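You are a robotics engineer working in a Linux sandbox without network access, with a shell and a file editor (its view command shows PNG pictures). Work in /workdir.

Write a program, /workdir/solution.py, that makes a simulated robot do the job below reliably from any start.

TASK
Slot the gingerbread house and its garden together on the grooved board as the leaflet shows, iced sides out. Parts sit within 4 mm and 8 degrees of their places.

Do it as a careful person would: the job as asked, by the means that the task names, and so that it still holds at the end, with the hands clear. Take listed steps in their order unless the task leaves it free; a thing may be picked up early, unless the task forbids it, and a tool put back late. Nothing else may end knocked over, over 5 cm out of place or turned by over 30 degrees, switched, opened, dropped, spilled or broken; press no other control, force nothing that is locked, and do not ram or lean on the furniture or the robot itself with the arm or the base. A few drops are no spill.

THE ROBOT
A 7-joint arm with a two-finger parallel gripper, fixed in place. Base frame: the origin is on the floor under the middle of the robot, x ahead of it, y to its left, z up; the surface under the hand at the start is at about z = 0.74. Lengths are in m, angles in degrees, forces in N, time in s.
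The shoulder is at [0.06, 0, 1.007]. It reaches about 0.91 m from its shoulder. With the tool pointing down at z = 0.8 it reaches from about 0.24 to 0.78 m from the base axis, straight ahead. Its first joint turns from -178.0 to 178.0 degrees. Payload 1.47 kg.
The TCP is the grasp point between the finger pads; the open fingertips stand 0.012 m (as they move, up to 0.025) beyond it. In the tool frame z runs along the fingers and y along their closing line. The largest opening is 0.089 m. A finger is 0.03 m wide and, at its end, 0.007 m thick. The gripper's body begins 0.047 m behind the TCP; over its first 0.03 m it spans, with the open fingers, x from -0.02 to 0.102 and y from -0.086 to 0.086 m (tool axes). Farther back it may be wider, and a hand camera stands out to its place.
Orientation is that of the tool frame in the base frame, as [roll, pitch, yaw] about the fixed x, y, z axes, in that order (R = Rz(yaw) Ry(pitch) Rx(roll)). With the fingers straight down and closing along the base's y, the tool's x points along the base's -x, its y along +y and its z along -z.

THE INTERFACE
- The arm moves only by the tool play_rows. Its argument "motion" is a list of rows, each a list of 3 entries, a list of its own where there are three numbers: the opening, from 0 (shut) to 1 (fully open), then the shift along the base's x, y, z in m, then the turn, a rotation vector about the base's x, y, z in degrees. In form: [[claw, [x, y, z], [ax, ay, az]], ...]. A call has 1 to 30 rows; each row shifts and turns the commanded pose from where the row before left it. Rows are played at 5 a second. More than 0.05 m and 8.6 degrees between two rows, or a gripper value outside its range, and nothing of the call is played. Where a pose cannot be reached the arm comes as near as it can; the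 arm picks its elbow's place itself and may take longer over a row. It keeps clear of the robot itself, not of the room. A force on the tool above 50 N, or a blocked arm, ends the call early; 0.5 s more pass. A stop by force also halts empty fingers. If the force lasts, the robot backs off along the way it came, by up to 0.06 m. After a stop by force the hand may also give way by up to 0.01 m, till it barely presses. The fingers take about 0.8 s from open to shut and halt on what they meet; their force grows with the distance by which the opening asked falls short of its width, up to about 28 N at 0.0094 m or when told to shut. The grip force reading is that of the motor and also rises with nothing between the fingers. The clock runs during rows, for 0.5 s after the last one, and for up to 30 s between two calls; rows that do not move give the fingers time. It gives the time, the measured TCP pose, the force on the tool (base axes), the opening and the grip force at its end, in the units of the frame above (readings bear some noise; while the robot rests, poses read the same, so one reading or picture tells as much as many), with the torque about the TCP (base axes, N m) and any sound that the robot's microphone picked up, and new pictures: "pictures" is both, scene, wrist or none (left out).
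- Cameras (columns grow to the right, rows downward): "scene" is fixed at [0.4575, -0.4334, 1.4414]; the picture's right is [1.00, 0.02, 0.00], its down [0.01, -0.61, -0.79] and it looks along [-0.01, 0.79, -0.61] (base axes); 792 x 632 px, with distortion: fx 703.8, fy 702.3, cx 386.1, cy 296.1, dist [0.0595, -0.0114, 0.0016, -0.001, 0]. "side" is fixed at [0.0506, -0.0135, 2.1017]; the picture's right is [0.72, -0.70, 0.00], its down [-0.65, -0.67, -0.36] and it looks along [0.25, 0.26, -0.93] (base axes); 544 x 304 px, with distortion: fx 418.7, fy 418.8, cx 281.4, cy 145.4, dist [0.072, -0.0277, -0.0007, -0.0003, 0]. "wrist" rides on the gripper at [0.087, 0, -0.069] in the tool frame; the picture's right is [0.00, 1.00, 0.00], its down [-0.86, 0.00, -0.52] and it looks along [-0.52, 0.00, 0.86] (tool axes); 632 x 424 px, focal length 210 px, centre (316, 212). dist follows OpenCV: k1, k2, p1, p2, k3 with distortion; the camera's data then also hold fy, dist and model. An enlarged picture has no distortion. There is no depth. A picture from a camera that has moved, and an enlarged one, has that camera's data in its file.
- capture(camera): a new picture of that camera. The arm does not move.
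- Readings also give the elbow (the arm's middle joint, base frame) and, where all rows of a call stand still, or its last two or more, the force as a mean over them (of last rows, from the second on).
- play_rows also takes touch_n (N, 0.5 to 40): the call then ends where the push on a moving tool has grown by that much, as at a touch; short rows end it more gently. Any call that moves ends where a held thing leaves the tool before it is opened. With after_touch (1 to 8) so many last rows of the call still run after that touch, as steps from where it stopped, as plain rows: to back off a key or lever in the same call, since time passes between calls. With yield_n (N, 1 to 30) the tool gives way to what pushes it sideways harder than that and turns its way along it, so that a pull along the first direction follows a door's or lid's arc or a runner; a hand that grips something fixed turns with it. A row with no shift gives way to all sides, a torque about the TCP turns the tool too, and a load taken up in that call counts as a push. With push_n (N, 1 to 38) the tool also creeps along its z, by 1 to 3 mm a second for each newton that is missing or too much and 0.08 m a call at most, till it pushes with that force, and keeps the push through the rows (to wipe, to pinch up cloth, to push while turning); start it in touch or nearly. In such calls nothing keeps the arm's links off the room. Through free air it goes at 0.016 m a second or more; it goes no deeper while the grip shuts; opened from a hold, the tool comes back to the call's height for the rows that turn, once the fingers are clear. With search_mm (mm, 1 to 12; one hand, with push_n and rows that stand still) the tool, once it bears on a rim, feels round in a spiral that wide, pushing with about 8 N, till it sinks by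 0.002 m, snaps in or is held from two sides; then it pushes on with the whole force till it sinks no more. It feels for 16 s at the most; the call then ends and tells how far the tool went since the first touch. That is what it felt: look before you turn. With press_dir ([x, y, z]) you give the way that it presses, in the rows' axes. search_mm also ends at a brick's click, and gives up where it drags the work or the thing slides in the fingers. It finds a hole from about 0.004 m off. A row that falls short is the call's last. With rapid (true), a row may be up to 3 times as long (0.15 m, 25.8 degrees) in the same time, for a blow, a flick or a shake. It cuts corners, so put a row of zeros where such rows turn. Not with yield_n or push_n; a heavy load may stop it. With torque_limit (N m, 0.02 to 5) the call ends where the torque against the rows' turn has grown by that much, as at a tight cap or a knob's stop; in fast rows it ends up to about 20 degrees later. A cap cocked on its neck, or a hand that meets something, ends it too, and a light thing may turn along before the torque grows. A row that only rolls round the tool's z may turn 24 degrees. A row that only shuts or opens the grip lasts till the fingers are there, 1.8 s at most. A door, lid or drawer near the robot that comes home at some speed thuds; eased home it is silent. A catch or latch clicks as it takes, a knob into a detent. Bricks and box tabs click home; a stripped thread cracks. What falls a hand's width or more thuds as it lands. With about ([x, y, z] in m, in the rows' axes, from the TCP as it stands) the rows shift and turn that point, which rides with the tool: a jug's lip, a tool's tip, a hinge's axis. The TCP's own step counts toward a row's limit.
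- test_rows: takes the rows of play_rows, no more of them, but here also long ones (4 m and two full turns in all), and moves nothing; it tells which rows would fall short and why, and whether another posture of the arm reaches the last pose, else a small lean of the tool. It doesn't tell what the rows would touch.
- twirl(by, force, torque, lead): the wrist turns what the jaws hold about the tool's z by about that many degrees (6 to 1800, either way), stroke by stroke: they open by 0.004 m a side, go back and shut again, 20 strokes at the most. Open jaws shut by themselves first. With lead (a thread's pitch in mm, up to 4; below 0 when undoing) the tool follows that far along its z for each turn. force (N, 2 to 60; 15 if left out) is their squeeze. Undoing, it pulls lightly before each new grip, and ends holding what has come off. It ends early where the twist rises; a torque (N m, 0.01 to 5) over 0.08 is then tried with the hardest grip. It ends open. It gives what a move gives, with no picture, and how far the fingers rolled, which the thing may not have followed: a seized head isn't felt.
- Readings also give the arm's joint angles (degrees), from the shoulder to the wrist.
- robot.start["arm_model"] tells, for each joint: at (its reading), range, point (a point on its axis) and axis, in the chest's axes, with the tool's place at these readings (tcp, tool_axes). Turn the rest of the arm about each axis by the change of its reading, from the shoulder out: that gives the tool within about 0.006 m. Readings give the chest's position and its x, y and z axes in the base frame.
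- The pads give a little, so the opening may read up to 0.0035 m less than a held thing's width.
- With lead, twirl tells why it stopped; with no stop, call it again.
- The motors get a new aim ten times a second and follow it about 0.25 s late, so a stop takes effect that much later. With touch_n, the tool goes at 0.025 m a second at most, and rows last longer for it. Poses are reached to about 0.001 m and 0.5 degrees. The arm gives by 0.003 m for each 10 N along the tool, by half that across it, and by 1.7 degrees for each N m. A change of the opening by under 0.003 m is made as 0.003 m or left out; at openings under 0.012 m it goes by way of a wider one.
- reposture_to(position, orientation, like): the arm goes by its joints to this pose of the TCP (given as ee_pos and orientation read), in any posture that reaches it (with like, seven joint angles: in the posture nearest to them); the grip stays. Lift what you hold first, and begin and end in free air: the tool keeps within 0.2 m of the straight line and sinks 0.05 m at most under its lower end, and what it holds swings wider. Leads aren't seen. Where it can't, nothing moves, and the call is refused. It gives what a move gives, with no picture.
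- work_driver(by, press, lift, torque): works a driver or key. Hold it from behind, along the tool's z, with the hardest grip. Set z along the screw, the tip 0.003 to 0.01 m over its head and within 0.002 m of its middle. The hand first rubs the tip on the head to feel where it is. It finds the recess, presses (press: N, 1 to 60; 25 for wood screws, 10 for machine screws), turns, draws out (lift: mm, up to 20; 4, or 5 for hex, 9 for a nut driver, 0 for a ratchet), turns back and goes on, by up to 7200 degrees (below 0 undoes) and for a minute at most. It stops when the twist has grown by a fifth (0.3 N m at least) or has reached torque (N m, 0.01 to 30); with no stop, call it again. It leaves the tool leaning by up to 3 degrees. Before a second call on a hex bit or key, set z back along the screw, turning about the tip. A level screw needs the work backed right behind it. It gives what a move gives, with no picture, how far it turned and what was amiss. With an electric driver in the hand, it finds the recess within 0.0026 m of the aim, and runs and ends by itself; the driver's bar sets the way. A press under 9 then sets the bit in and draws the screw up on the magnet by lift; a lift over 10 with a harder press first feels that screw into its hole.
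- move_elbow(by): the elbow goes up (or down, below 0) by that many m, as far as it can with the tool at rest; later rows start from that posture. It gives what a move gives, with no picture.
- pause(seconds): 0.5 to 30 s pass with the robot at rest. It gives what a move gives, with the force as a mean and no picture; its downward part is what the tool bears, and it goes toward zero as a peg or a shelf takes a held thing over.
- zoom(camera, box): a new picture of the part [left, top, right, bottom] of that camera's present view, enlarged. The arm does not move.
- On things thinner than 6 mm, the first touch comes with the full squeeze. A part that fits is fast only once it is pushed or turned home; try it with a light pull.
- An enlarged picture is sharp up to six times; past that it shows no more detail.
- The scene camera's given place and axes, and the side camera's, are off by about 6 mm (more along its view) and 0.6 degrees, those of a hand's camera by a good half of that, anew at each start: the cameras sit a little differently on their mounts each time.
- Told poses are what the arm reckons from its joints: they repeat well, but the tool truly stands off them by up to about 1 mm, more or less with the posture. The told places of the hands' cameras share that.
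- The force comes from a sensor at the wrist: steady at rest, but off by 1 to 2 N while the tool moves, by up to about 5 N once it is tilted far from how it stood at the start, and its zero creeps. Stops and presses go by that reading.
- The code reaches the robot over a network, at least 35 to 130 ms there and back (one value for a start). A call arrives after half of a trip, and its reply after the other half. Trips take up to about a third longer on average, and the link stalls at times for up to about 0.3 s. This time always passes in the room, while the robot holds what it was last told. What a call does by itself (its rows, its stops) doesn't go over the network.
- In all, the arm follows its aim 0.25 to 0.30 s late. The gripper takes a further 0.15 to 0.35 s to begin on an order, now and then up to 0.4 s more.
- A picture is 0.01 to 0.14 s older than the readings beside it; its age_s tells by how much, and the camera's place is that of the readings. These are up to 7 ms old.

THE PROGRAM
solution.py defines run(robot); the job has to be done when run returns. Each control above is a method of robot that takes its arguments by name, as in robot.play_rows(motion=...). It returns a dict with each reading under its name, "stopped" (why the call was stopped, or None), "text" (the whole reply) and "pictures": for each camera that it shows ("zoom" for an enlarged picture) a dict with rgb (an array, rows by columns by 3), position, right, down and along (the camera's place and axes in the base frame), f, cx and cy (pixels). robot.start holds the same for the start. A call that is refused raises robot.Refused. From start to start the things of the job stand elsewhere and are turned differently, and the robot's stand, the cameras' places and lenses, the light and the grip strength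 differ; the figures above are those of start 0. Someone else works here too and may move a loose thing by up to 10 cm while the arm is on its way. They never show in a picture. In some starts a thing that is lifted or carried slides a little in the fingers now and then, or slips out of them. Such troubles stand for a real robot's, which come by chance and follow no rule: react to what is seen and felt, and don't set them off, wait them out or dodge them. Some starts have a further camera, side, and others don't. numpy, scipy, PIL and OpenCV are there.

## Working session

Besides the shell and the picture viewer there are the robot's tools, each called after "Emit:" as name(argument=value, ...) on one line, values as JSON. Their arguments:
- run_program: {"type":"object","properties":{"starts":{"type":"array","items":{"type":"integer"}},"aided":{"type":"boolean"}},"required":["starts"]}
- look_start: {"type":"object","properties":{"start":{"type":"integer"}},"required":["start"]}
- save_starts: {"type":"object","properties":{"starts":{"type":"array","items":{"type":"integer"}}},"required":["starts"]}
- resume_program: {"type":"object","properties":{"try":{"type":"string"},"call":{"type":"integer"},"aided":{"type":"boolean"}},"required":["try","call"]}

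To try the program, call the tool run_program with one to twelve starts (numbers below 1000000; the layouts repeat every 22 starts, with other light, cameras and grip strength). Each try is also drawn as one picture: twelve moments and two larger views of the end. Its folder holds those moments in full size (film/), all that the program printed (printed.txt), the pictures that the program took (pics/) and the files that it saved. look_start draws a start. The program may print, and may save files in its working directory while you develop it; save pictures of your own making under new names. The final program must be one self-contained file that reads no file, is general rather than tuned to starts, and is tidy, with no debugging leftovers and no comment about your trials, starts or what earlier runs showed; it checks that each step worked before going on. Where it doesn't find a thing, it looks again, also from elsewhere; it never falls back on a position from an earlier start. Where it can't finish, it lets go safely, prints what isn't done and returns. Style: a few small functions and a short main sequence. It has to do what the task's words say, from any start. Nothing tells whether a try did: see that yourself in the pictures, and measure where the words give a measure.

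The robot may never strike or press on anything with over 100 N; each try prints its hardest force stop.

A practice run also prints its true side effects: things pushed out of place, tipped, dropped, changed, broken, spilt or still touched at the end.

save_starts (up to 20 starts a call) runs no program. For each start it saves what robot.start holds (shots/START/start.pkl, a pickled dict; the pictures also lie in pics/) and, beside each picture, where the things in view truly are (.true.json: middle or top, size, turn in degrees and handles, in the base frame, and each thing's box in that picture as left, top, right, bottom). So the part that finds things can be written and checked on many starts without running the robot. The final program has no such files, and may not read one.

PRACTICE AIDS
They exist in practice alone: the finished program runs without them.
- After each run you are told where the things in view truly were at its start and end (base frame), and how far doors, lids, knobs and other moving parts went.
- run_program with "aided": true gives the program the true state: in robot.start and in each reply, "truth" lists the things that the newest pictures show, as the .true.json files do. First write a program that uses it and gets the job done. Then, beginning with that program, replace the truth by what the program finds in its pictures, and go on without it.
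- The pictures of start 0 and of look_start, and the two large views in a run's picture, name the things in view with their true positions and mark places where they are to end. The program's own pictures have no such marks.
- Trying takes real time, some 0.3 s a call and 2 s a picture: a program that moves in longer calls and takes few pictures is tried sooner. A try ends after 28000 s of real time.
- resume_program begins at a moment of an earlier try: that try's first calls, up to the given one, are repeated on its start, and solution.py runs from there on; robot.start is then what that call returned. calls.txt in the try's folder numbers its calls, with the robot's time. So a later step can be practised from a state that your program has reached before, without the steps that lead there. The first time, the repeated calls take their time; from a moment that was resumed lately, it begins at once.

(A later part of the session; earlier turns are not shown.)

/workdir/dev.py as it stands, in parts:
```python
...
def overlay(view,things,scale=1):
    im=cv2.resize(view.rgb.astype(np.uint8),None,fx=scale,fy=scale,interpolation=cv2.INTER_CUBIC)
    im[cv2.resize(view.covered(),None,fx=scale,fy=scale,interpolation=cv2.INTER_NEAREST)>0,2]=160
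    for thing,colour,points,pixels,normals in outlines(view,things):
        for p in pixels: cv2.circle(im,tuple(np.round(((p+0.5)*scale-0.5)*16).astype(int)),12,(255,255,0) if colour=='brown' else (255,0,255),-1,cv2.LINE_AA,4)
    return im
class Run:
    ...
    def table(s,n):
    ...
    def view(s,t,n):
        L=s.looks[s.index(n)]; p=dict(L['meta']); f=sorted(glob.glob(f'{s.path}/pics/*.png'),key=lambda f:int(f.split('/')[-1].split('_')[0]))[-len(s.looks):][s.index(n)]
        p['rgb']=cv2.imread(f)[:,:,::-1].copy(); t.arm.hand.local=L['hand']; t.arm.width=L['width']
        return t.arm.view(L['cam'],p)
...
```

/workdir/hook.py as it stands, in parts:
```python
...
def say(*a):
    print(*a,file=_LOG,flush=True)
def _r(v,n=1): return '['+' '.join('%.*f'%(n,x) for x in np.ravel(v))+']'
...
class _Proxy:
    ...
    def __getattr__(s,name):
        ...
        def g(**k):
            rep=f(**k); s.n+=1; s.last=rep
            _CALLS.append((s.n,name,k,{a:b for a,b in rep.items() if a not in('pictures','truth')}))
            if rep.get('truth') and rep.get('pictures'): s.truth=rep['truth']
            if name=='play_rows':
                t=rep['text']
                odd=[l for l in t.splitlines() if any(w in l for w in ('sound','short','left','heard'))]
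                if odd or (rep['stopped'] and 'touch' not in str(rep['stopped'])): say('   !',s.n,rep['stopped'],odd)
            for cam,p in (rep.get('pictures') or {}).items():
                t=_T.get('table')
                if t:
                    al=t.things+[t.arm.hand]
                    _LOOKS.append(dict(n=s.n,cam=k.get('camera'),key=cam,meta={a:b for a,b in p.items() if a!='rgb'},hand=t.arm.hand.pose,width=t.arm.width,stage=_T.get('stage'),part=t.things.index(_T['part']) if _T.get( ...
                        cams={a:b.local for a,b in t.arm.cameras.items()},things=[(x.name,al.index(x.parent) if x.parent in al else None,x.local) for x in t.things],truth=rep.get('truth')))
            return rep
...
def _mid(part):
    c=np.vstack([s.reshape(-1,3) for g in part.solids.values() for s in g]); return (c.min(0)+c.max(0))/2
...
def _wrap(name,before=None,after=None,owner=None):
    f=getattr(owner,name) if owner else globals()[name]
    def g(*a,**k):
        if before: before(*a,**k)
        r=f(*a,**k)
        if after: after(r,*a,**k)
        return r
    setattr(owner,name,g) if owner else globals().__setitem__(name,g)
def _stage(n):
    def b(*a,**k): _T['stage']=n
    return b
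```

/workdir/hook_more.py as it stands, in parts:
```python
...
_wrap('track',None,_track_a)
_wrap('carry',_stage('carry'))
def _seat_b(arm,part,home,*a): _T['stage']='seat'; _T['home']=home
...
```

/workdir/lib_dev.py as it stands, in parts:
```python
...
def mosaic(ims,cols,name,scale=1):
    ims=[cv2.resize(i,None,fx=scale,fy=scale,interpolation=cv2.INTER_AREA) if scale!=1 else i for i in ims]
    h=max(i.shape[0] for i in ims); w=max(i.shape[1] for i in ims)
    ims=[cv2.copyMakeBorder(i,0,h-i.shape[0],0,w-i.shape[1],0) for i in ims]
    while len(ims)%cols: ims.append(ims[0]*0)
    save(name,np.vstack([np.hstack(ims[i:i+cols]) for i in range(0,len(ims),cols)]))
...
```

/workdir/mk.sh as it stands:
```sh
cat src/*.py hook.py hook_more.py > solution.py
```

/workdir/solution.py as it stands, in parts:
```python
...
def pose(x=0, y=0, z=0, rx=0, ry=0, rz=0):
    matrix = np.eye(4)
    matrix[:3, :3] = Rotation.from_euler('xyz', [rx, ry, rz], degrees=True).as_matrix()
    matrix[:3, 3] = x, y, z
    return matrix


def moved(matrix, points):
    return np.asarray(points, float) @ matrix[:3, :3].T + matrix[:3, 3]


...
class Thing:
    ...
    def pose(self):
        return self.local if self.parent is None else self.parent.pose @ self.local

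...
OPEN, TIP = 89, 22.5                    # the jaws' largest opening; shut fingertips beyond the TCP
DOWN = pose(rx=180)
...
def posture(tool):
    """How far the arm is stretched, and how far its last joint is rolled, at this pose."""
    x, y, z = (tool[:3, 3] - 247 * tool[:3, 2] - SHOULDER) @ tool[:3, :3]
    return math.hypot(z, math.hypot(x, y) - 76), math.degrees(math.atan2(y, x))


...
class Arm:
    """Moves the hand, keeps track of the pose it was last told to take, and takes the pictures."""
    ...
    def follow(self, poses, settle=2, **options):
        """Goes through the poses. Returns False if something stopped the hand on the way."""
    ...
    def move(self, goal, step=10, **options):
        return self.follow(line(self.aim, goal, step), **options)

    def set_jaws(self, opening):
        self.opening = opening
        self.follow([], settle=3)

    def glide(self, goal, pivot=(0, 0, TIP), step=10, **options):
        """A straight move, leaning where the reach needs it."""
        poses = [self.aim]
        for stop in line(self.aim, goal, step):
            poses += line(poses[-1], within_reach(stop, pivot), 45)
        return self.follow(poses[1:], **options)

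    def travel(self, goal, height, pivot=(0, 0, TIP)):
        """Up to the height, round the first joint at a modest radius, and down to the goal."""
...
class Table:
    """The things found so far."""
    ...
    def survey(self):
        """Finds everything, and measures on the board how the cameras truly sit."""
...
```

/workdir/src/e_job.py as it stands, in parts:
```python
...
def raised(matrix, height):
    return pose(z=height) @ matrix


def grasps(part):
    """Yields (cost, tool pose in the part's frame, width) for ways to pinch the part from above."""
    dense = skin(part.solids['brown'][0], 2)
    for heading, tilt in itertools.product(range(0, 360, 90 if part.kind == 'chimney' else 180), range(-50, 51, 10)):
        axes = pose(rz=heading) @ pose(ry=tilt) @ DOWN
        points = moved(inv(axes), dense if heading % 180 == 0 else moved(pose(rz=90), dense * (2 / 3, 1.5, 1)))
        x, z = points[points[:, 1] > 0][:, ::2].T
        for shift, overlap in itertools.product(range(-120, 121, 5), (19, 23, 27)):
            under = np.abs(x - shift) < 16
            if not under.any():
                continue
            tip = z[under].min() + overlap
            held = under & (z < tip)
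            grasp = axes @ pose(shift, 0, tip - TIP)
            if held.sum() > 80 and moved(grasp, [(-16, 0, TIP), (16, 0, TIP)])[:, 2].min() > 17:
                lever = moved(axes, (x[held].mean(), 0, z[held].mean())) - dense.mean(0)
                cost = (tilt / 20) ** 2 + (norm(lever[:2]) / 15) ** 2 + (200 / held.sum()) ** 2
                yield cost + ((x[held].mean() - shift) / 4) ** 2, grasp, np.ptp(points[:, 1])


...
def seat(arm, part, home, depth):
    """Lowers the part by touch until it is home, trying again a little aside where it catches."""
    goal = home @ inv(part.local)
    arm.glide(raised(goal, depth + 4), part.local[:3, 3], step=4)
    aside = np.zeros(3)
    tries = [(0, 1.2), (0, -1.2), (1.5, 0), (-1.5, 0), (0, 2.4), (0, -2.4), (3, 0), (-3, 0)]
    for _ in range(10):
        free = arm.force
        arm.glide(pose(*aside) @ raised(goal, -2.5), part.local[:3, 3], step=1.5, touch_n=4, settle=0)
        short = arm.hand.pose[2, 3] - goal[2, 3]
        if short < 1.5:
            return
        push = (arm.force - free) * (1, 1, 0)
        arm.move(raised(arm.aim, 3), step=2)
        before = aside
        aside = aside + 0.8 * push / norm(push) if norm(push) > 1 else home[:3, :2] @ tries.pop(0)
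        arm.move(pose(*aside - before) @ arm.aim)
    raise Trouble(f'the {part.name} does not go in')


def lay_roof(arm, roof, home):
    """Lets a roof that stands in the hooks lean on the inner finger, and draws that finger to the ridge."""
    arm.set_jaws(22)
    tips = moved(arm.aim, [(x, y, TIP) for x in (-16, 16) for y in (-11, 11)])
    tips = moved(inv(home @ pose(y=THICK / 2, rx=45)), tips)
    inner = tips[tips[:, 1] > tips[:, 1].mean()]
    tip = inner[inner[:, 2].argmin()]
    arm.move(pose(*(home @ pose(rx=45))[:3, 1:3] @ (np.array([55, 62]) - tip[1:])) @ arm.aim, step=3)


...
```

View /workdir/pics/m0.png

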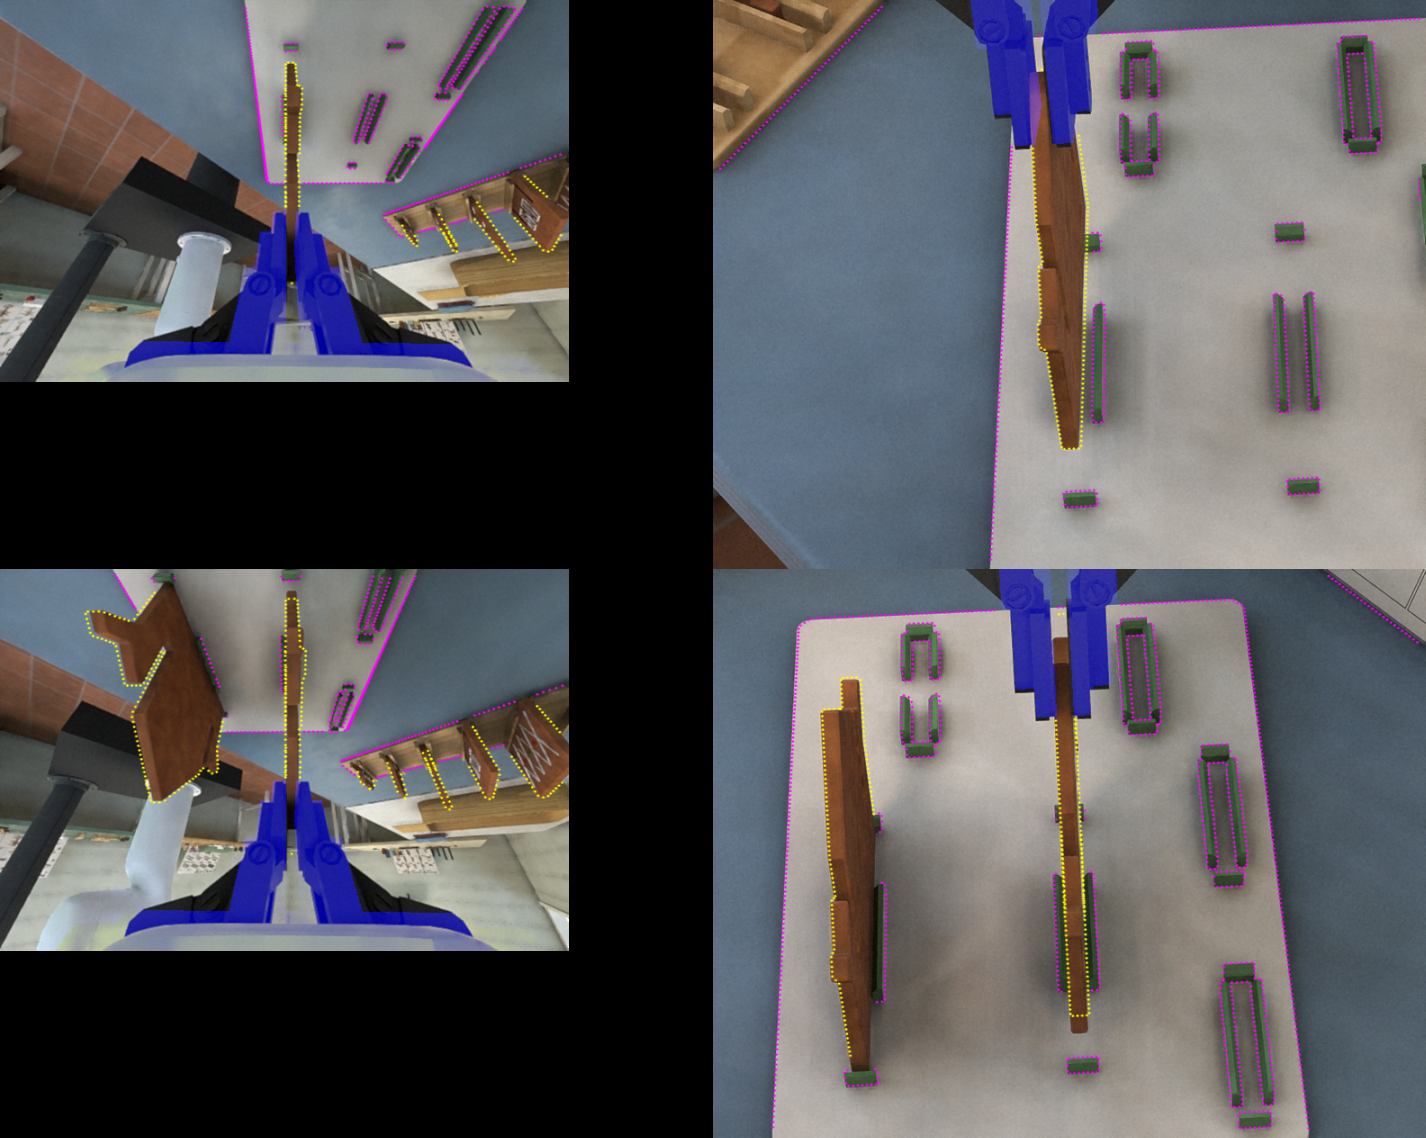

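```bash
cd /workdir && python - <<'EOF'
s=open('src/e_job.py').read()
s=s.replace("itertools.product(range(-120, 121, 5), (19, 23, 27)):","itertools.product(range(-120, 121, 5), (19, 23, 27, 34, 41, 48)):")
s=s.replace("""                cost = (tilt / 20) ** 2 + (norm(lever[:2]) / 15) ** 2 + (200 / held.sum()) ** 2
""","""                cost = (tilt / 20) ** 2 + (norm(lever[:2]) / 15) ** 2 + (200 / held.sum()) ** 2 + (45 / overlap) ** 2
""")
s=s.replace("""    for _ in range(10):
        free = arm.force""","""    while tries:
        free = arm.force""")
s=s.replace("""        aside = aside + 0.8 * push / norm(push) if norm(push) > 1 else home[:3, :2] @ tries.pop(0)
""","""        blind = home[:3, :2] @ tries.pop(0)
        aside = aside + 0.8 * push / norm(push) if norm(push) > 1 else blind
""")
s=s.replace("""    arm.set_jaws(22)
""","""    arm.set_jaws(22)
    arm.move(raised(arm.aim, max(0, TIP - 20 - moved(roof.local, roof.cloud)[:, 2].min())), step=4)
""")
open('src/e_job.py','w').write(s)
s=open('hook_more.py').read()
s=s.replace("_wrap('carry',_stage('carry'))","""def _carry_a(r,t,part,*a):
    P=part.pose; m=moved(P,_mid(part)); c=[x for x in _T['robot'].truth if x['name'].endswith(part.name)]
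    if c and _USE_TRUTH:
        d=min((np.array(x['centre'])*1e3-m for x in c),key=norm)
        if 2<norm(d)<50: part.local=inv(t.arm.hand.pose)@pose(*d)@P; say('  SLID',_r(d))
_USE_TRUTH=True
_wrap('carry',_stage('carry'),_carry_a)""")
open('hook_more.py','w').write(s)
s=open('hook.py').read()
s=s.replace("""if odd or (rep['stopped'] and 'touch' not in str(rep['stopped'])): say('   !',s.n,rep['stopped'],odd)""","""if odd or (rep['stopped'] and 'as much as was asked' not in rep['stopped']): say('   !',s.n,str(rep['stopped'])[:90],[o[:60] for o in odd if 'stopped' not in o])""")
open('hook.py','w').write(s)
EOF
sh mk.sh; python t_plan.py 0 4 5; wc -l solution.py
```

```text
 0 wi a-30 x-5 c66|do a20 x1 c22|wa a0 x0 c8|wa a0 x0 c8|ro a0 x0 c24|ro a-10 x0 c22|ch a0 x0 c17|sh a20 x4 c22|ta a0 x0 c5|fe a-20 x-16 c8|fe a20 x16 c8|do a10 x12 c9| 9.3
 4 wi a-20 x-6 c71|do a20 x1 c22|wa a0 x0 c8|wa a0 x0 c8|ro a0 x0 c24|ro a-10 x0 c22|ch a30 x0 c17|sh a-20 x-4 c17|ta a-20 x-7 c6|fe a-20 x-16 c8|fe a10 x17 c4|do a-10 x7 c18| 9.0
 5 wi a-40 x-6 L c86|do a0 x0 c22|wa a0 x0 c8|wa a-10 x6 c7|ro a0 x0 c24|ro a-30 x-6 c22|ch a-10 x0 c17|sh a-20 x-4 c17|ta a0 x0 c5|fe a-20 x-16 c8|fe a20 x16 c8|do a0 x10 c10| 9.9
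880 solution.py
```

Emit:
run_program(starts=[7,3,9], aided=true)

```text
start 7: the program ran to its end; ended at 433 s after 167 calls; force stops 0; side effects: none; picture: runs/012_start7/film.png
truly, at the start (base frame, m): grooved board middle [0.517, 0.13, 0.749], turned 51.0 degrees; gingerbread fence middle [0.399, 0.398, 0.767], turned -71.0 degrees; gingerbread dog middle [0.453, 0.416, 0.778], turned -71.0 degrees; gingerbread wall middle [0.505, 0.435, 0.787], turned -71.0 degrees; gingerbread roof middle [0.558, 0.454, 0.79], turned -71.0 degrees; gingerbread door gable middle [0.611, 0.473, 0.815], turned -71.0 degrees; gingerbread fence middle [0.477, -0.197, 0.767], turned -88.0 degrees; gingerbread short tree middle [0.53, -0.195, 0.781], turned -88.0 degrees; gingerbread tall tree middle [0.582, -0.193, 0.797], turned -88.0 degrees; gingerbread wall middle [0.635, -0.192, 0.787], turned -88.0 degrees; gingerbread roof middle [0.688, -0.19, 0.79], turned -88.0 degrees; gingerbread window gable middle [0.741, -0.189, 0.815], turned -88.0 degrees; gingerbread chimney middle [0.407, 0.595, 0.762], turned 150.0 degrees; cooling rack middle [0.505, 0.435, 0.75], turned -71.0 degrees; leaflet middle [0.831, 0.175, 0.873], turned -92.0 degrees
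truly, at the end (base frame, m): grooved board middle [0.517, 0.13, 0.749], turned 51.0 degrees; gingerbread fence middle [0.399, 0.398, 0.767], turned -71.0 degrees; gingerbread dog middle [0.452, 0.416, 0.778], turned -71.0 degrees; gingerbread wall middle [0.495, 0.145, 0.789], turned 141.0 degrees; gingerbread roof middle [0.488, 0.141, 0.856], turned 141.0 degrees; gingerbread door gable middle [0.503, 0.085, 0.817], turned 52.0 degrees; gingerbread fence middle [0.475, -0.196, 0.767], turned -88.0 degrees; gingerbread short tree middle [0.543, 0.235, 0.783], turned 51.0 degrees; gingerbread tall tree middle [0.572, -0.189, 0.797], turned -89.0 degrees; gingerbread wall middle [0.444, 0.078, 0.789], turned -39.0 degrees; gingerbread roof middle [0.448, 0.085, 0.856], turned -39.0 degrees; gingerbread window gable middle [0.437, 0.138, 0.817], turned -128.0 degrees; gingerbread chimney middle [0.448, 0.129, 0.903], turned -129.0 degrees; cooling rack middle [0.607, -0.193, 0.75], turned -89.0 degrees
Not done: the hand was stopped on its way

start 3: the program ran to its end; ended at 260 s after 103 calls; force stops 0; side effects: gb wall is still touched; picture: runs/012_start3/film.png
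truly, at the start (base frame, m): grooved board middle [0.48, -0.044, 0.749], turned -60.0 degrees; gingerbread fence middle [0.338, 0.25, 0.767], turned -91.0 degrees; gingerbread dog middle [0.394, 0.248, 0.778], turned -91.0 degrees; gingerbread wall middle [0.45, 0.248, 0.787], turned -91.0 degrees; gingerbread roof middle [0.507, 0.247, 0.79], turned -91.0 degrees; gingerbread door gable middle [0.563, 0.246, 0.815], turned -91.0 degrees; gingerbread fence middle [0.349, -0.402, 0.767], turned -71.0 degrees; gingerbread short tree middle [0.399, -0.384, 0.781], turned -71.0 degrees; gingerbread tall tree middle [0.45, -0.367, 0.797], turned -71.0 degrees; gingerbread wall middle [0.5, -0.35, 0.787], turned -71.0 degrees; gingerbread roof middle [0.55, -0.333, 0.79], turned -71.0 degrees; gingerbread window gable middle [0.6, -0.315, 0.815], turned -71.0 degrees; gingerbread chimney middle [0.358, 0.394, 0.762], turned -114.0 degrees; cooling rack middle [0.45, 0.248, 0.75], turned -91.0 degrees; leaflet middle [0.81, 0.032, 0.873], turned -81.0 degrees
truly, at the end (base frame, m): grooved board middle [0.48, -0.044, 0.749], turned -60.0 degrees; gingerbread fence middle [0.338, 0.25, 0.767], turned -91.0 degrees; gingerbread dog middle [0.394, 0.248, 0.778], turned -91.0 degrees; gingerbread wall middle [0.459, 0.042, 0.789], turned -150.0 degrees; gingerbread roof middle [0.507, 0.247, 0.79], turned -91.0 degrees; gingerbread door gable middle [0.442, -0.016, 0.818], turned -60.0 degrees; gingerbread fence middle [0.349, -0.402, 0.767], turned -71.0 degrees; gingerbread short tree middle [0.399, -0.384, 0.781], turned -71.0 degrees; gingerbread tall tree middle [0.45, -0.367, 0.797], turned -71.0 degrees; gingerbread wall middle [0.499, -0.032, 0.794], turned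 30.0 degrees; gingerbread roof middle [0.55, -0.333, 0.79], turned -71.0 degrees; gingerbread window gable middle [0.515, 0.026, 0.818], turned 120.0 degrees; gingerbread chimney middle [0.358, 0.394, 0.762], turned -114.0 degrees; cooling rack middle [0.451, 0.248, 0.75], turned -91.0 degrees; leaflet middle [0.81, 0.032, 0.873], turned -81.0 degrees; cooling rack middle [0.475, -0.359, 0.75], turned -71.0 degrees
Not done: the wall does not go in

start 9: the program ran to its end; ended at 374 s after 144 calls; force stops 0; side effects: gb chimney broken; picture: runs/012_start9/film.png
truly, at the start (base frame, m): grooved board middle [0.481, -0.099, 0.749], turned 163.0 degrees; gingerbread fence middle [0.317, 0.126, 0.767], turned -74.0 degrees; gingerbread dog middle [0.371, 0.141, 0.778], turned -74.0 degrees; gingerbread wall middle [0.425, 0.157, 0.787], turned -74.0 degrees; gingerbread roof middle [0.479, 0.173, 0.79], turned -74.0 degrees; gingerbread door gable middle [0.533, 0.189, 0.815], turned -74.0 degrees; gingerbread fence middle [0.383, -0.381, 0.767], turned -84.0 degrees; gingerbread short tree middle [0.436, -0.376, 0.781], turned -84.0 degrees; gingerbread tall tree middle [0.489, -0.371, 0.797], turned -84.0 degrees; gingerbread wall middle [0.541, -0.365, 0.787], turned -84.0 degrees; gingerbread roof middle [0.594, -0.36, 0.79], turned -84.0 degrees; gingerbread window gable middle [0.647, -0.355, 0.815], turned -84.0 degrees; gingerbread chimney middle [0.544, 0.304, 0.762], turned 14.0 degrees; cooling rack middle [0.515, -0.368, 0.75], turned -84.0 degrees
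truly, at the end (base frame, m): grooved board middle [0.481, -0.099, 0.749], turned 163.0 degrees; gingerbread fence middle [0.317, 0.126, 0.767], turned -74.0 degrees; gingerbread dog middle [0.371, 0.141, 0.778], turned -74.0 degrees; gingerbread wall middle [0.557, -0.149, 0.789], turned 73.0 degrees; gingerbread roof middle [0.55, -0.146, 0.855], turned 73.0 degrees; gingerbread door gable middle [0.53, -0.096, 0.817], turned 163.0 degrees; gingerbread fence middle [0.383, -0.381, 0.767], turned -84.0 degrees; gingerbread short tree middle [0.436, -0.376, 0.781], turned -84.0 degrees; gingerbread tall tree middle [0.489, -0.371, 0.797], turned -84.0 degrees; gingerbread wall middle [0.478, -0.124, 0.789], turned -107.0 degrees; gingerbread roof middle [0.484, -0.128, 0.855], turned -107.0 degrees; gingerbread window gable middle [0.505, -0.177, 0.817], turned -17.0 degrees; gingerbread chimney middle [0.483, 0.295, 0.762], turned 13.0 degrees; cooling rack middle [0.425, 0.157, 0.75], turned -74.0 degrees
Not done: the chimney could not be gripped
```

```bash
cd /workdir && for s in 7 3 9; do cut -c1-150 runs/012_start$s/dev.log | head -70; echo; done
```

```text
survey n=16 board [516.9 130.1 750.3 0.1 -0.0 51.3] cam [-3.3 2.2 5.0 0.2 -0.5 -0.0]
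== window gable n=16
  track window gable 0.90 true-est [0.4 -0.6 -0.5] yaw -0 tilt 0
  held [-1.4 -0.0 106.7 -31.3 -0.0 177.3] w 6.5 aim err [-0.1 -0.8 0.4 0.2 -0.2 0.3]
  track board 0.94 true-est [0.6 0.5 0.1] yaw -0 tilt 0
  touch n=28 [0.9 -0.6 -0.1 -0.0 -0.2 -0.2] F [-0.2 -0.1 0.9]
  placed true-est [0.8 -0.7 -0.8] yaw -0 tilt 0
== door gable n=32
  track door gable 0.95 true-est [-0.3 -0.6 -0.5] yaw 0 tilt 0
  held [0.8 0.0 103.1 -0.0 30.0 0.0] w 6.5 aim err [-0.5 1.2 1.3 0.1 -0.3 0.0]
  track board 0.83 true-est [-0.2 -0.3 0.4] yaw -0 tilt 0
  touch n=44 [0.3 1.0 -0.2 -0.1 0.2 -0.2] F [0.0 0.4 0.7]
  placed true-est [0.1 0.1 -0.7] yaw -0 tilt 0
== wall n=48
  track wall 0.94 true-est [0.9 -0.5 0.0] yaw 0 tilt 0
  held [-1.3 0.0 73.0 -0.0 0.0 0.0] w 6.5 aim err [-1.3 1.4 0.6 0.1 -0.3 0.1]
  track board 0.93 true-est [0.5 0.3 0.2] yaw -0 tilt 0
  touch n=62 [-1.0 1.1 -0.1 0.2 0.1 -0.3] F [-0.1 0.0 1.4]
  placed true-est [-0.8 0.6 -0.2] yaw -0 tilt 0
== wall n=66
  track wall 0.95 true-est [1.5 -0.2 -0.0] yaw -0 tilt 0
  held [-2.0 0.0 73.3 -0.0 0.0 0.0] w 6.1 aim err [-2.1 1.3 -0.5 -0.1 -0.1 0.0]
  track board 0.96 true-est [1.4 -0.2 -0.6] yaw 0 tilt 0
  touch n=81 [0.4 -0.9 0.0 -0.1 0.3 -0.2] F [-2.5 -0.4 0.8]
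  placed true-est [1.3 -0.7 -0.3] yaw -0 tilt 0
== roof n=85
  track roof 0.95 true-est [1.1 -0.4 -0.5] yaw 0 tilt 0
  held [-1.5 0.0 58.9 -0.0 0.0 0.0] w 6.5 aim err [-0.9 1.8 0.4 0.0 -0.2 0.4]
  track board 0.95 true-est [1.6 -0.0 0.5] yaw -0 tilt 14
  no touch n=97 [-2.2 1.0 -0.9 -0.1 0.2 -0.2] F [-0.2 -0.3 2.8]
  placed true-est [-0.9 0.8 0.5] yaw -0 tilt 45
== roof n=103
  track roof 0.95 true-est [1.2 0.0 -0.5] yaw -0 tilt 0
  held [-2.5 0.0 59.6 -0.0 0.0 0.0] w 6.5 aim err [-2.6 1.0 0.3 0.0 0.0 0.4]
  track board 0.91 true-est [1.1 -0.2 0.0] yaw 0 tilt 14
  no touch n=115 [2.7 -0.8 -1.3 0.0 0.1 -0.3] F [-0.1 0.2 2.2]
  placed true-est [4.2 -0.3 -0.7] yaw -0 tilt 45
== chimney n=121
  track chimney 1.00 true-est [0.1 0.1 0.2] yaw -180 tilt 0
  held [-0.0 -0.9 44.2 7.9 -7.9 89.8] w 33.4 aim err [2.4 -2.4 -0.6 -0.1 0.0 0.4]
  track board 0.99 true-est [-0.6 0.9 -0.2] yaw -180 tilt 0
  touch n=133 [1.2 2.7 -0.1 0.2 0.1 -0.5] F [-0.4 0.0 1.5]
  placed true-est [0.7 2.9 -0.4] yaw 180 tilt 0
== short tree n=137
  track short tree 0.86 true-est [-0.7 -0.2 0.0] yaw 1 tilt 0
  held [1.8 0.0 56.9 -0.0 20.0 0.0] w 6.5 aim err [-3.0 1.7 1.1 -0.1 -0.1 0.2]
  track board 0.95 true-est [-0.8 -0.1 -0.3] yaw 0 tilt 0
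  touch n=150 [1.2 3.3 8.7 0.1 0.2 -0.6] F [-0.2 0.2 1.2]
  touch n=153 [1.1 4.0 8.4 0.1 0.2 -0.6] F [-0.4 -0.0 0.9]
  touch n=156 [0.9 0.8 -0.3 -0.4 0.1 -0.3] F [0.1 -2.6 1.5]
  placed true-est [0.1 0.2 -0.4] yaw -0 tilt 0
== tall tree n=160
  track tall tree 0.81 true-est [1.7 -0.5 0.0] yaw 1 tilt 0
  held [-2.3 0.0 93.4 -0.0 0.0 0.0] w 6.5 aim err [-2.2 2.1 0.3 0.1 0.0 0.4]
   ! 167 stopped in row 11: the held thing left the tool; the commanded pose is now the measured on ['heard: thud']

survey n=16 board [480.7 -43.9 749.9 -0.0 0.0 -60.2] cam [3.7 0.7 -0.6 0.3 -0.4 0.0]
== window gable n=16
  track window gable 0.85 true-est [0.6 0.0 -0.5] yaw 0 tilt 0
  held [0.1 0.0 110.4 -0.0 0.0 0.0] w 5.6 aim err [-0.3 -0.2 -0.6 0.3 -0.1 0.2]
  track board 0.91 true-est [-0.1 0.1 -0.2] yaw 0 tilt 0
  no touch n=29 [-1.2 -0.6 0.1 -0.2 0.1 -0.2] F [-0.3 0.4 2.8]
  placed true-est [-0.5 -0.2 -0.4] yaw 0 tilt 0
== door gable n=33
  track door gable 0.93 true-est [0.5 0.2 -0.5] yaw 0 tilt 0
  held [1.1 0.0 110.1 -0.0 0.0 0.0] w 5.1 aim err [0.6 -0.5 -0.8 -0.2 0.1 -0.1]
  track board 0.90 true-est [1.8 -0.5 -0.4] yaw 0 tilt 0
  touch n=45 [0.4 -0.0 0.3 0.0 -0.0 0.0] F [-0.2 -0.1 0.9]
  placed true-est [1.2 0.1 -0.4] yaw 0 tilt 0
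== wall n=49
  track wall 0.99 true-est [0.3 -0.6 -0.0] yaw 0 tilt 0
  held [1.2 -0.0 73.6 -0.0 -0.0 180.0] w 6.1 aim err [-1.2 0.6 -0.1 0.1 0.0 0.2]
  track board 0.87 true-est [0.3 -0.1 0.1] yaw 0 tilt 0
  touch n=62 [-0.6 1.7 -0.2 0.2 -0.1 -0.1] F [-0.2 0.3 0.5]
  placed true-est [-0.2 1.2 0.1] yaw 0 tilt 0
== wall n=66
  track wall 0.93 true-est [0.7 0.3 0.0] yaw 0 tilt 0
  held [1.4 0.0 73.3 -0.0 0.0 0.0] w 6.1 aim err [1.5 -0.8 0.1 -0.1 -0.1 0.3]
  track board 0.87 true-est [0.3 0.2 0.0] yaw 0 tilt 0
  touch n=80 [-0.0 -2.0 8.4 -0.3 0.2 -0.3] F [0.0 0.2 0.4]
  touch n=83 [-0.1 -0.9 8.4 -0.3 0.4 -0.4] F [-0.1 -0.5 -0.4]
  touch n=86 [0.1 -2.1 8.2 -0.0 0.5 -0.3] F [0.4 1.4 -0.5]
  touch n=89 [0.5 -2.5 8.6 0.1 0.1 -0.1] F [0.6 2.6 0.3]
  touch n=92 [-1.5 -1.9 8.7 -0.1 0.2 -0.1] F [0.5 -0.2 0.3]
  touch n=95 [-0.3 0.4 8.0 -0.1 0.6 -0.1] F [0.3 0.1 0.0]
  touch n=98 [0.1 -2.3 8.7 0.3 0.1 0.0] F [0.6 2.4 0.7]
  touch n=101 [0.4 -2.9 8.6 -0.0 0.3 0.1] F [0.4 3.8 0.6]

survey n=17 board [481.0 -98.7 750.2 0.0 0.1 163.1] cam [-2.4 4.1 -4.9 0.1 -0.1 0.1]
== window gable n=17
  track window gable 0.87 true-est [0.1 -0.1 -0.5] yaw 1 tilt 0
  held [2.1 0.0 109.1 -0.0 -10.0 -0.0] w 5.9 aim err [0.8 0.0 0.3 -0.0 0.1 0.1]
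  track board 0.85 true-est [-0.1 -0.2 -0.1] yaw 0 tilt 0
  touch n=29 [1.0 -0.4 -0.2 0.1 -0.1 -0.2] F [0.6 0.8 0.1]
  placed true-est [1.0 -0.4 -0.8] yaw -0 tilt 0
== door gable n=33
  track door gable 0.99 true-est [-0.3 0.2 -0.5] yaw -0 tilt 0
  held [0.8 -0.0 108.9 -0.0 -0.0 180.0] w 6.5 aim err [-0.7 -0.4 0.5 -0.3 -0.2 -0.0]
  track board 0.89 true-est [-0.5 -0.3 -0.5] yaw -0 tilt 0
  touch n=44 [-0.6 0.8 0.0 -0.1 -0.1 0.0] F [0.2 0.1 0.3]
  placed true-est [-0.9 0.0 -0.7] yaw -0 tilt 0
== wall n=48
  track wall 0.96 true-est [0.1 0.1 0.0] yaw -0 tilt 0
  held [1.3 -0.0 72.5 -0.0 -0.0 180.0] w 5.9 aim err [-1.1 0.0 1.0 -0.0 -0.1 0.2]
  track board 0.85 true-est [0.0 0.3 -0.1] yaw -0 tilt 0
  touch n=63 [-0.4 -0.9 -0.0 -0.0 -0.2 -0.1] F [0.1 -0.2 0.1]
  placed true-est [-0.8 -0.2 -0.2] yaw 0 tilt 0
== wall n=67
  track wall 0.94 true-est [0.9 -0.6 0.0] yaw 1 tilt 0
  held [0.7 0.0 72.8 -0.0 0.0 0.0] w 5.9 aim err [0.2 -1.0 0.5 -0.2 0.2 -0.2]
  track board 0.93 true-est [1.5 -0.1 -6.9] yaw -0 tilt 0
  SLID [-0.5 -1.4 -6.9]
  touch n=79 [0.4 1.4 -0.5 0.1 -0.4 0.1] F [0.2 -0.2 0.2]
  placed true-est [0.1 1.3 -0.2] yaw 0 tilt 0
== roof n=83
  track roof 0.92 true-est [1.3 -0.0 -0.5] yaw -0 tilt 0
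  held [1.4 0.0 59.2 -0.0 0.0 0.0] w 5.9 aim err [1.1 -0.3 0.0 -0.2 0.3 -0.2]
  track board 0.80 true-est [1.2 -0.2 -0.2] yaw -0 tilt 14
  no touch n=94 [-1.1 -0.6 -1.6 -0.0 -0.0 0.0] F [0.6 0.0 1.9]
  placed true-est [-0.2 0.9 -0.9] yaw -0 tilt 45
== roof n=100
  track roof 0.91 true-est [0.7 -0.3 -0.5] yaw 1 tilt 0
  held [1.5 0.0 58.8 -0.0 0.0 0.0] w 6.5 aim err [1.1 0.3 0.7 -0.1 0.2 -0.3]
  track board 0.84 true-est [1.2 -0.2 -5.5] yaw 0 tilt 14
  SLID [-1.8 -0.8 -5.3]
  touch n=111 [2.4 0.3 -1.0 -0.1 -0.2 0.3] F [0.6 -0.7 -0.3]
  placed true-est [2.3 0.7 -1.1] yaw -0 tilt 45
== chimney n=117
  track chimney 1.00 true-est [0.2 0.8 0.3] yaw 180 tilt 0
  recognise chimney True [485.1 295.6 740.0]
  track chimney None true-est [1.2 0.4 0.2] yaw -179 tilt 0
  track chimney 0.76 true-est [0.6 0.6 0.2] yaw -179 tilt 0
  track chimney 0.72 true-est [2.0 0.2 0.2] yaw -180 tilt 0
  track chimney 0.72 true-est [2.0 0.2 0.2] yaw -180 tilt 0
```

```bash
cd /workdir && python -c "
from dev import *
r=Run('012_start9')
for n,name,k,rep in r.calls[117:136]:
    if name=='play_rows': print(n,len(k['motion']),round(k['motion'][0][0]*89),np.round(np.array(rep['ee_pos'])*1e3),rep['width'],rep['grasp_force'],rep['wrist_force'],[l[:70] for l in rep['text'].splitlines()[-2:] if 'chest' not in l])
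print([ (round(c[3]['width']*1e3,1),c[3]['grasp_force']) for c in r.calls if c[1]=='play_rows' and c[2]['motion'][0][0]==0 and len(c[2]['motion'])==3])
for nm in ('012_start7','012_start3'):
  q=Run(nm);print([ (round(c[3]['width']*1e3,1),c[3]['grasp_force']) for c in q.calls if c[1]=='play_rows' and c[2]['motion'][0][0]==0 and len(c[2]['motion'])==3])
ims=[]
for n in [l['n'] for l in r.looks if l['n']>117][:4]:
    t,p=r.table(n); ims.append(overlay(r.view(t,n),t.things))
mosaic(ims,2,'m0',0.9)
"
```

```text
118 30 56 [544. 303. 900.] 0.0561 0.0 [0.1, -0.5, -0.1] []
119 5 56 [544. 303. 836.] 0.0561 0.0 [0.0, -0.3, -0.4] []
121 14 56 [544. 303. 781.] 0.0561 0.0 [-0.1, 0.1, -0.5] []
122 3 0 [544. 303. 782.] 0.0307 23.1 [-0.1, -0.1, 0.2] []
123 3 56 [544. 303. 780.] 0.0555 0.1 [-0.1, -0.4, -0.4] []
124 8 56 [544. 303. 836.] 0.0555 0.1 [0.4, -0.4, -0.9] []
125 24 56 [544. 302. 836.] 0.0555 0.2 [-0.1, -0.3, -0.7] []
127 22 56 [485. 294. 836.] 0.0555 0.0 [0.0, -0.4, -0.7] []
129 14 56 [484. 294. 781.] 0.0555 0.0 [-0.2, -0.2, -0.7] []
130 3 0 [484. 294. 781.] 0.0304 22.6 [-0.2, -0.1, -0.8] []
131 3 56 [484. 294. 781.] 0.0555 0.1 [-0.2, -0.3, -0.6] []
132 8 56 [484. 294. 836.] 0.0555 0.0 [0.2, -0.4, -0.8] []
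133 18 56 [484. 294. 836.] 0.0555 0.1 [0.0, -0.4, -0.4] []
135 14 56 [484. 294. 780.] 0.0555 0.1 [0.4, -0.1, -0.5] []
136 3 0 [484. 294. 780.] 0.0304 23.0 [0.1, -0.1, -0.5] []
[(5.9, 23.0), (6.5, 23.2), (5.9, 22.7), (5.9, 22.8), (5.9, 23.0), (6.5, 22.4), (30.7, 23.1), (30.4, 22.6), (30.4, 23.0), (30.4, 22.7)]
[(6.5, 19.9), (6.5, 19.3), (6.5, 19.0), (6.5, 19.6), (6.5, 19.7), (6.5, 20.3), (33.4, 20.1), (6.5, 20.6), (6.5, 20.1), (6.5, 20.4), (6.5, 19.6)]
[(5.6, 26.5), (5.1, 26.8), (6.1, 26.9), (6.1, 27.0), (6.1, 27.0), (6.1, 27.3), (6.1, 26.9), (6.1, 26.5), (6.1, 27.1), (6.1, 27.1), (6.1, 27.2), (6.1, 26.9)]
```

View /workdir/pics/m0.png

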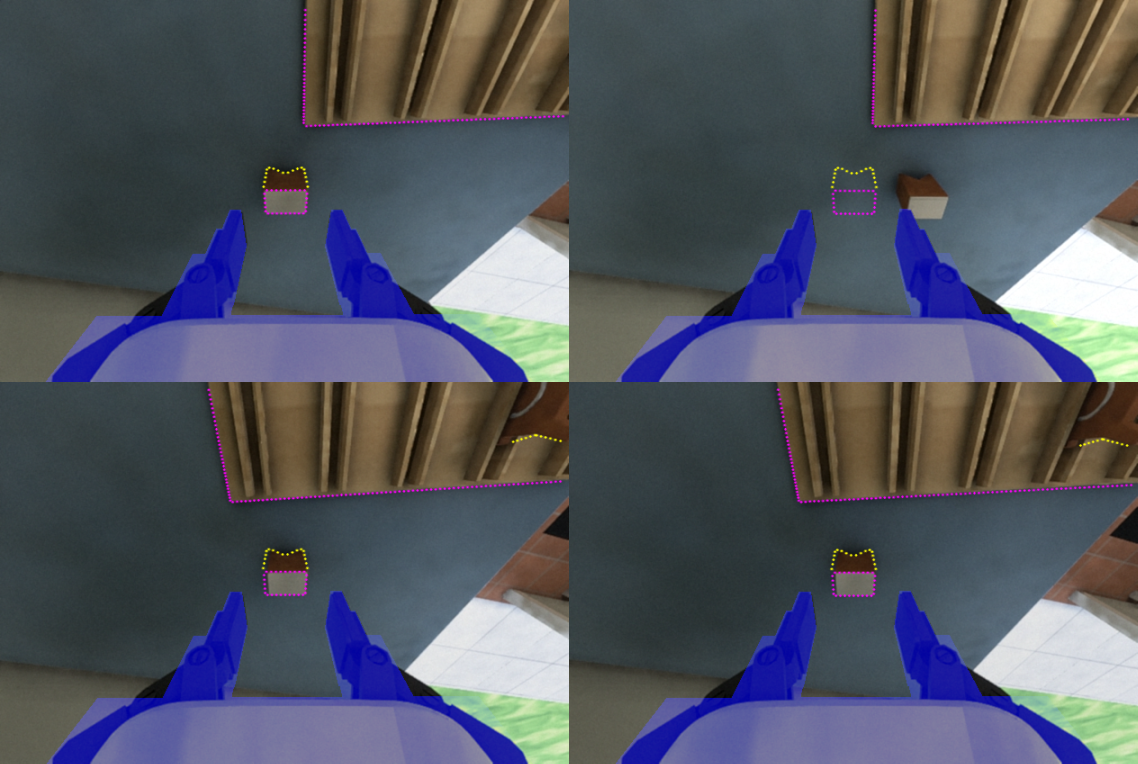

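```bash
cd /workdir && cat > exp.py <<'EOF'

def run(robot):
    _T['robot']=p=_Proxy(robot)
    table=Table(Arm(p)); arm=table.arm; arm.opening=30; table.survey()
    c=[t for t in table.things if t.name=='chimney'][0]
    for head,w,ds in ((0,24,(0,0.5,1,1.5,2,2.5,3,4,24)),(90,36,(0,0.5,1,1.5,2,2.5,3))):
        G=min((c.pose@pose(rz=head+k,z=39)@DOWN for k in (0,180)),key=lambda g:abs(posture(g)[1]))
        arm.opening=w+20; arm.travel(raised(G,60),950); arm.glide(G)
        for d in ds:
            arm.set_jaws(w-d); r=p.last; out='%d ask %.1f: w %.1f f %.1f'%(w,w-d,arm.width,r['grasp_force'])
            arm.follow([],settle=8); out+=' later %.1f f %.1f'%(arm.width,p.last['grasp_force'])
            say(out); arm.set_jaws(w+10)
        arm.glide(raised(G,60))
EOF
cat src/*.py hook.py hook_more.py exp.py > solution.py
```

```text
(no output)
```

Emit:
run_program(starts=[3])

```text
start 3: the program ran to its end; ended at 166 s after 72 calls; force stops 0; side effects: gb chimney broken; picture: runs/013_start3/film.png
truly, at the start (base frame, m): grooved board middle [0.48, -0.044, 0.749], turned -60.0 degrees; gingerbread fence middle [0.338, 0.25, 0.767], turned -91.0 degrees; gingerbread dog middle [0.394, 0.248, 0.778], turned -91.0 degrees; gingerbread wall middle [0.45, 0.248, 0.787], turned -91.0 degrees; gingerbread roof middle [0.507, 0.247, 0.79], turned -91.0 degrees; gingerbread door gable middle [0.563, 0.246, 0.815], turned -91.0 degrees; gingerbread fence middle [0.349, -0.402, 0.767], turned -71.0 degrees; gingerbread short tree middle [0.399, -0.384, 0.781], turned -71.0 degrees; gingerbread tall tree middle [0.45, -0.367, 0.797], turned -71.0 degrees; gingerbread wall middle [0.5, -0.35, 0.787], turned -71.0 degrees; gingerbread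 roof middle [0.55, -0.333, 0.79], turned -71.0 degrees; gingerbread window gable middle [0.6, -0.315, 0.815], turned -71.0 degrees; gingerbread chimney middle [0.358, 0.394, 0.762], turned -114.0 degrees; cooling rack middle [0.45, 0.248, 0.75], turned -91.0 degrees; leaflet middle [0.81, 0.032, 0.873], turned -81.0 degrees
truly, at the end (base frame, m): grooved board middle [0.48, -0.044, 0.749], turned -60.0 degrees; gingerbread fence middle [0.338, 0.25, 0.767], turned -91.0 degrees; gingerbread dog middle [0.394, 0.248, 0.778], turned -91.0 degrees; gingerbread wall middle [0.45, 0.248, 0.787], turned -91.0 degrees; gingerbread roof middle [0.507, 0.247, 0.79], turned -91.0 degrees; gingerbread door gable middle [0.563, 0.246, 0.815], turned -91.0 degrees; gingerbread fence middle [0.349, -0.402, 0.767], turned -71.0 degrees; gingerbread short tree middle [0.399, -0.384, 0.781], turned -71.0 degrees; gingerbread tall tree middle [0.45, -0.367, 0.797], turned -71.0 degrees; gingerbread wall middle [0.5, -0.35, 0.787], turned -71.0 degrees; gingerbread roof middle [0.55, -0.333, 0.79], turned -71.0 degrees; gingerbread window gable middle [0.6, -0.315, 0.815], turned -71.0 degrees; gingerbread chimney middle [0.357, 0.394, 0.762], turned -114.0 degrees; cooling rack middle [0.45, 0.248, 0.75], turned -91.0 degrees
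```

```bash
cd /workdir && cat runs/013_start3/dev.log; python -c "
from dev import *
r=Run('012_start7')
aim=pose(*np.multiply(r.start['ee_pos'],1e3),*r.start['orientation']); last=np.zeros(3)
for n,name,k,rep in r.calls[:90]:
    if name!='play_rows': continue
    m=np.array(rep['ee_pos'])*1e3
    for _,d,w in k['motion']: aim=pose(*np.multiply(d,1e3))@aim
    if rep['stopped']: aim[:3,3]=m-last
    e=m-aim[:3,3]; 
    if norm(e)<8: last=e; print(n,len(k['motion']),np.round(e,1),end=' | ')
"
```

```text
survey n=16 board [480.6 -43.8 749.9 -0.1 -0.0 -60.2] cam [3.5 0.5 -0.7 0.3 -0.3 0.1]
24 ask 24.0: w 24.0 f 0.7 later 24.0 f 0.3
24 ask 23.5: w 23.7 f 1.8 later 23.7 f 1.9
24 ask 23.0: w 23.7 f 1.8 later 23.7 f 1.6
   ! 29 stopped in row 3: the held thing left the tool; the commanded pose is now the measured one []
24 ask 22.5: w 25.9 f 0.0 later 22.4 f 0.5
24 ask 22.0: w 22.4 f 0.0 later 22.4 f 0.0
24 ask 21.5: w 22.1 f 1.6 later 22.1 f 1.7
   ! 38 stopped in row 3: the held thing left the tool; the commanded pose is now the measured one []
24 ask 21.0: w 23.7 f 1.9 later 21.6 f 1.6
24 ask 20.0: w 21.1 f 3.7 later 21.1 f 3.3
24 ask 0.0: w 18.9 f 27.7 later 18.9 f 27.6
36 ask 36.0: w 36.0 f 0.4 later 36.0 f 0.0
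36 ask 35.5: w 36.0 f 0.0 later 36.0 f 0.1
36 ask 35.0: w 35.5 f 1.1 later 35.5 f 1.1
36 ask 34.5: w 35.2 f 2.1 later 35.2 f 1.7
   ! 63 stopped in row 3: the held thing left the tool; the commanded pose is now the measured one []
36 ask 34.0: w 34.4 f 0.1 later 34.4 f 0.9
   ! 66 stopped in row 3: the held thing left the tool; the commanded pose is now the measured one []
36 ask 33.5: w 41.6 f 0.5 later 33.6 f 1.1
36 ask 33.0: w 33.6 f 2.6 later 33.6 f 2.3
1 30 [ 0.4 -0.7 -0.2] | 2 4 [ 0.5 -0.5 -0.1] | 4 19 [-0.5 -0.1 -0.1] | 6 19 [0.1 0.1 0.2] | 9 27 [-0.6 -0.5  0. ] | 11 21 [-0.1 -0.5 -0.1] | 13 21 [-0.3 -0.2  0. ] | 15 21 [-0.2 -0.   0.1] | 17 30 [-0.4 -0.2  0.4] | 18 2 [-0.4 -0.2 -0.3] | 20 14 [-0.6  0.  -0.3] | 21 3 [-0.7  0.  -0.5] | 22 6 [-0.7 -0.2 -0.3] | 23 30 [-1.9 -0.4  0.1] | 24 14 [-1.3 -0.1  0.1] | 27 7 [-1.1  0.1 -0.1] | 28 11 [-1.1  0.1 -0.1] | 29 3 [-1.   0.1 -0.1] | 30 13 [-1.6  0.2 -0. ] | 33 30 [-1.8  0.4 -0.4] | 34 15 [-1.7  0.2  0. ] | 36 14 [-1.8  0.6 -0.7] | 37 3 [-2.   0.5 -0.8] | 38 6 [-2.   0.8 -1. ] | 39 30 [-1.2  0.3 -0.3] | 40 26 [-2.1  1.  -0.3] | 43 7 [-1.2  1.5 -0.4] | 44 11 [-1.2  1.5 -0.4] | 45 3 [-1.9  0.6 -0.7] | 46 13 [-1.8  1.1 -0.7] | 49 30 [-2.   0.9 -0.3] | 50 19 [-2.3  1.5 -0.8] | 52 14 [-2.   1.1 -1. ] | 53 3 [-1.9  1.  -0.8] | 54 6 [-2.2  1.3 -0.9] | 55 30 [-2.3  1.9 -0.7] | 56 2 [-2.3  1.8 -0.7] | 59 7 [-1.7  0.7 -0.8] | 60 30 [-1.5  0.9 -1. ] | 61 30 [-1.6  1.  -1.1] | 62 11 [-1.6  1.  -1.1] | 63 3 [-1.6  1.  -1.1] | 64 13 [-2.5  0.8 -1. ] | 67 30 [-3.2  1.1 -1.5] | 68 2 [-2.8  0.9 -1. ] | 70 14 [-3.3  1.3 -1.4] | 71 3 [-3.2  1.2 -1.5] | 72 6 [-3.4  1.3 -0.8] | 73 30 [-3.   0.6 -1.1] | 74 30 [-3.4  1.2 -1. ] | 75 1 [-3.3  1.2 -0.9] | 78 7 [-3.   1.  -1.1] | 79 30 [-3.  1. -1.] | 80 30 [-2.1  0.8 -0.5] | 81 11 [-2.1  0.8 -0.5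] | 82 3 [-3.5  0.8 -0.7] | 83 13 [-3.8  0.8 -0.4] | 86 30 [-3.5  0.3 -0.5] | 87 24 [-3.5  0.8 -0.8] | 89 14 [-4.   0.8 -1.2] | 90 3 [-3.8  0.9 -1.2] | 
```

```bash
cd /workdir && python -c "
from dev import *
for nm in ('012_start7','012_start9'):
 r=Run(nm)
 for dec in (9,4,3,5):
  aim=np.multiply(r.start['ee_pos'],1e3); last=np.zeros(3); E=[]
  for n,name,k,rep in r.calls[:120]:
    if name!='play_rows': continue
    m=np.array(rep['ee_pos'])*1e3
    for _,d,w in k['motion']: aim=aim+np.round(d,dec)*1e3
    if rep['stopped']: aim=m-last
    e=m-aim
    if norm(e)<8 or dec==3: last=e; E.append(e)
  E=np.array(E); print(nm,dec,E.std(0).round(2),E[-1].round(1))
r=Run('012_start7')
print([(c[0],c[3]['text'].splitlines()[-1][:150]) for c in r.calls[:70] if c[1]=='play_rows' and not c[3]['text'].splitlines()[-1].startswith('chest')])
print(r.calls[22][2]['motion'][:3])
"
```

```text
012_start7 9 [1.23 0.81 0.5 ] [-3.5  2.  -0. ]
012_start7 4 [0.84 0.37 0.4 ] [-2.3 -0.5 -0.7]
012_start7 3 [ 4.48  7.45 38.42] [-17.   11.  102.4]
012_start7 5 [1.31 0.81 0.5 ] [-3.8  2.  -0.4]
012_start9 9 [0.72 0.54 0.91] [-1.4 -1.4 -3.5]
012_start9 4 [0.7  0.25 0.3 ] [-1.2 -0.1 -0.8]
012_start9 3 [ 2.99  3.6  37.84] [ 2.1 -3.4 89.8]
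012_start9 5 [0.67 0.56 1.  ] [-1.2 -1.4 -3.7]
[(28, "stopped in row 11: the force on the tool changed by as much as was asked; the commanded pose now lies on the row's line, as far along as the tool got"), (44, "stopped in row 11: the force on the tool changed by as much as was asked; the commanded pose now lies on the row's line, as far along as the tool got"), (62, "stopped in row 11: the force on the tool changed by as much as was asked; the commanded pose now lies on the row's line, as far along as the tool got")]
[[0.0, [0.0, -2.842170943040401e-17, -1.1368683772161603e-16], [1.6510054702442724e-14, -2.460508051851163e-14, 1.3933679562056632e-14]], [0.0, [0.0, 0.0, 0.020784584612355956], [0.0, 0.0, 0.0]], [0.0, [0.0, 0.0, 0.020784584612355956], [0.0, -4.6698922372724377e-17, 1.6981881549190333e-17]]]
```

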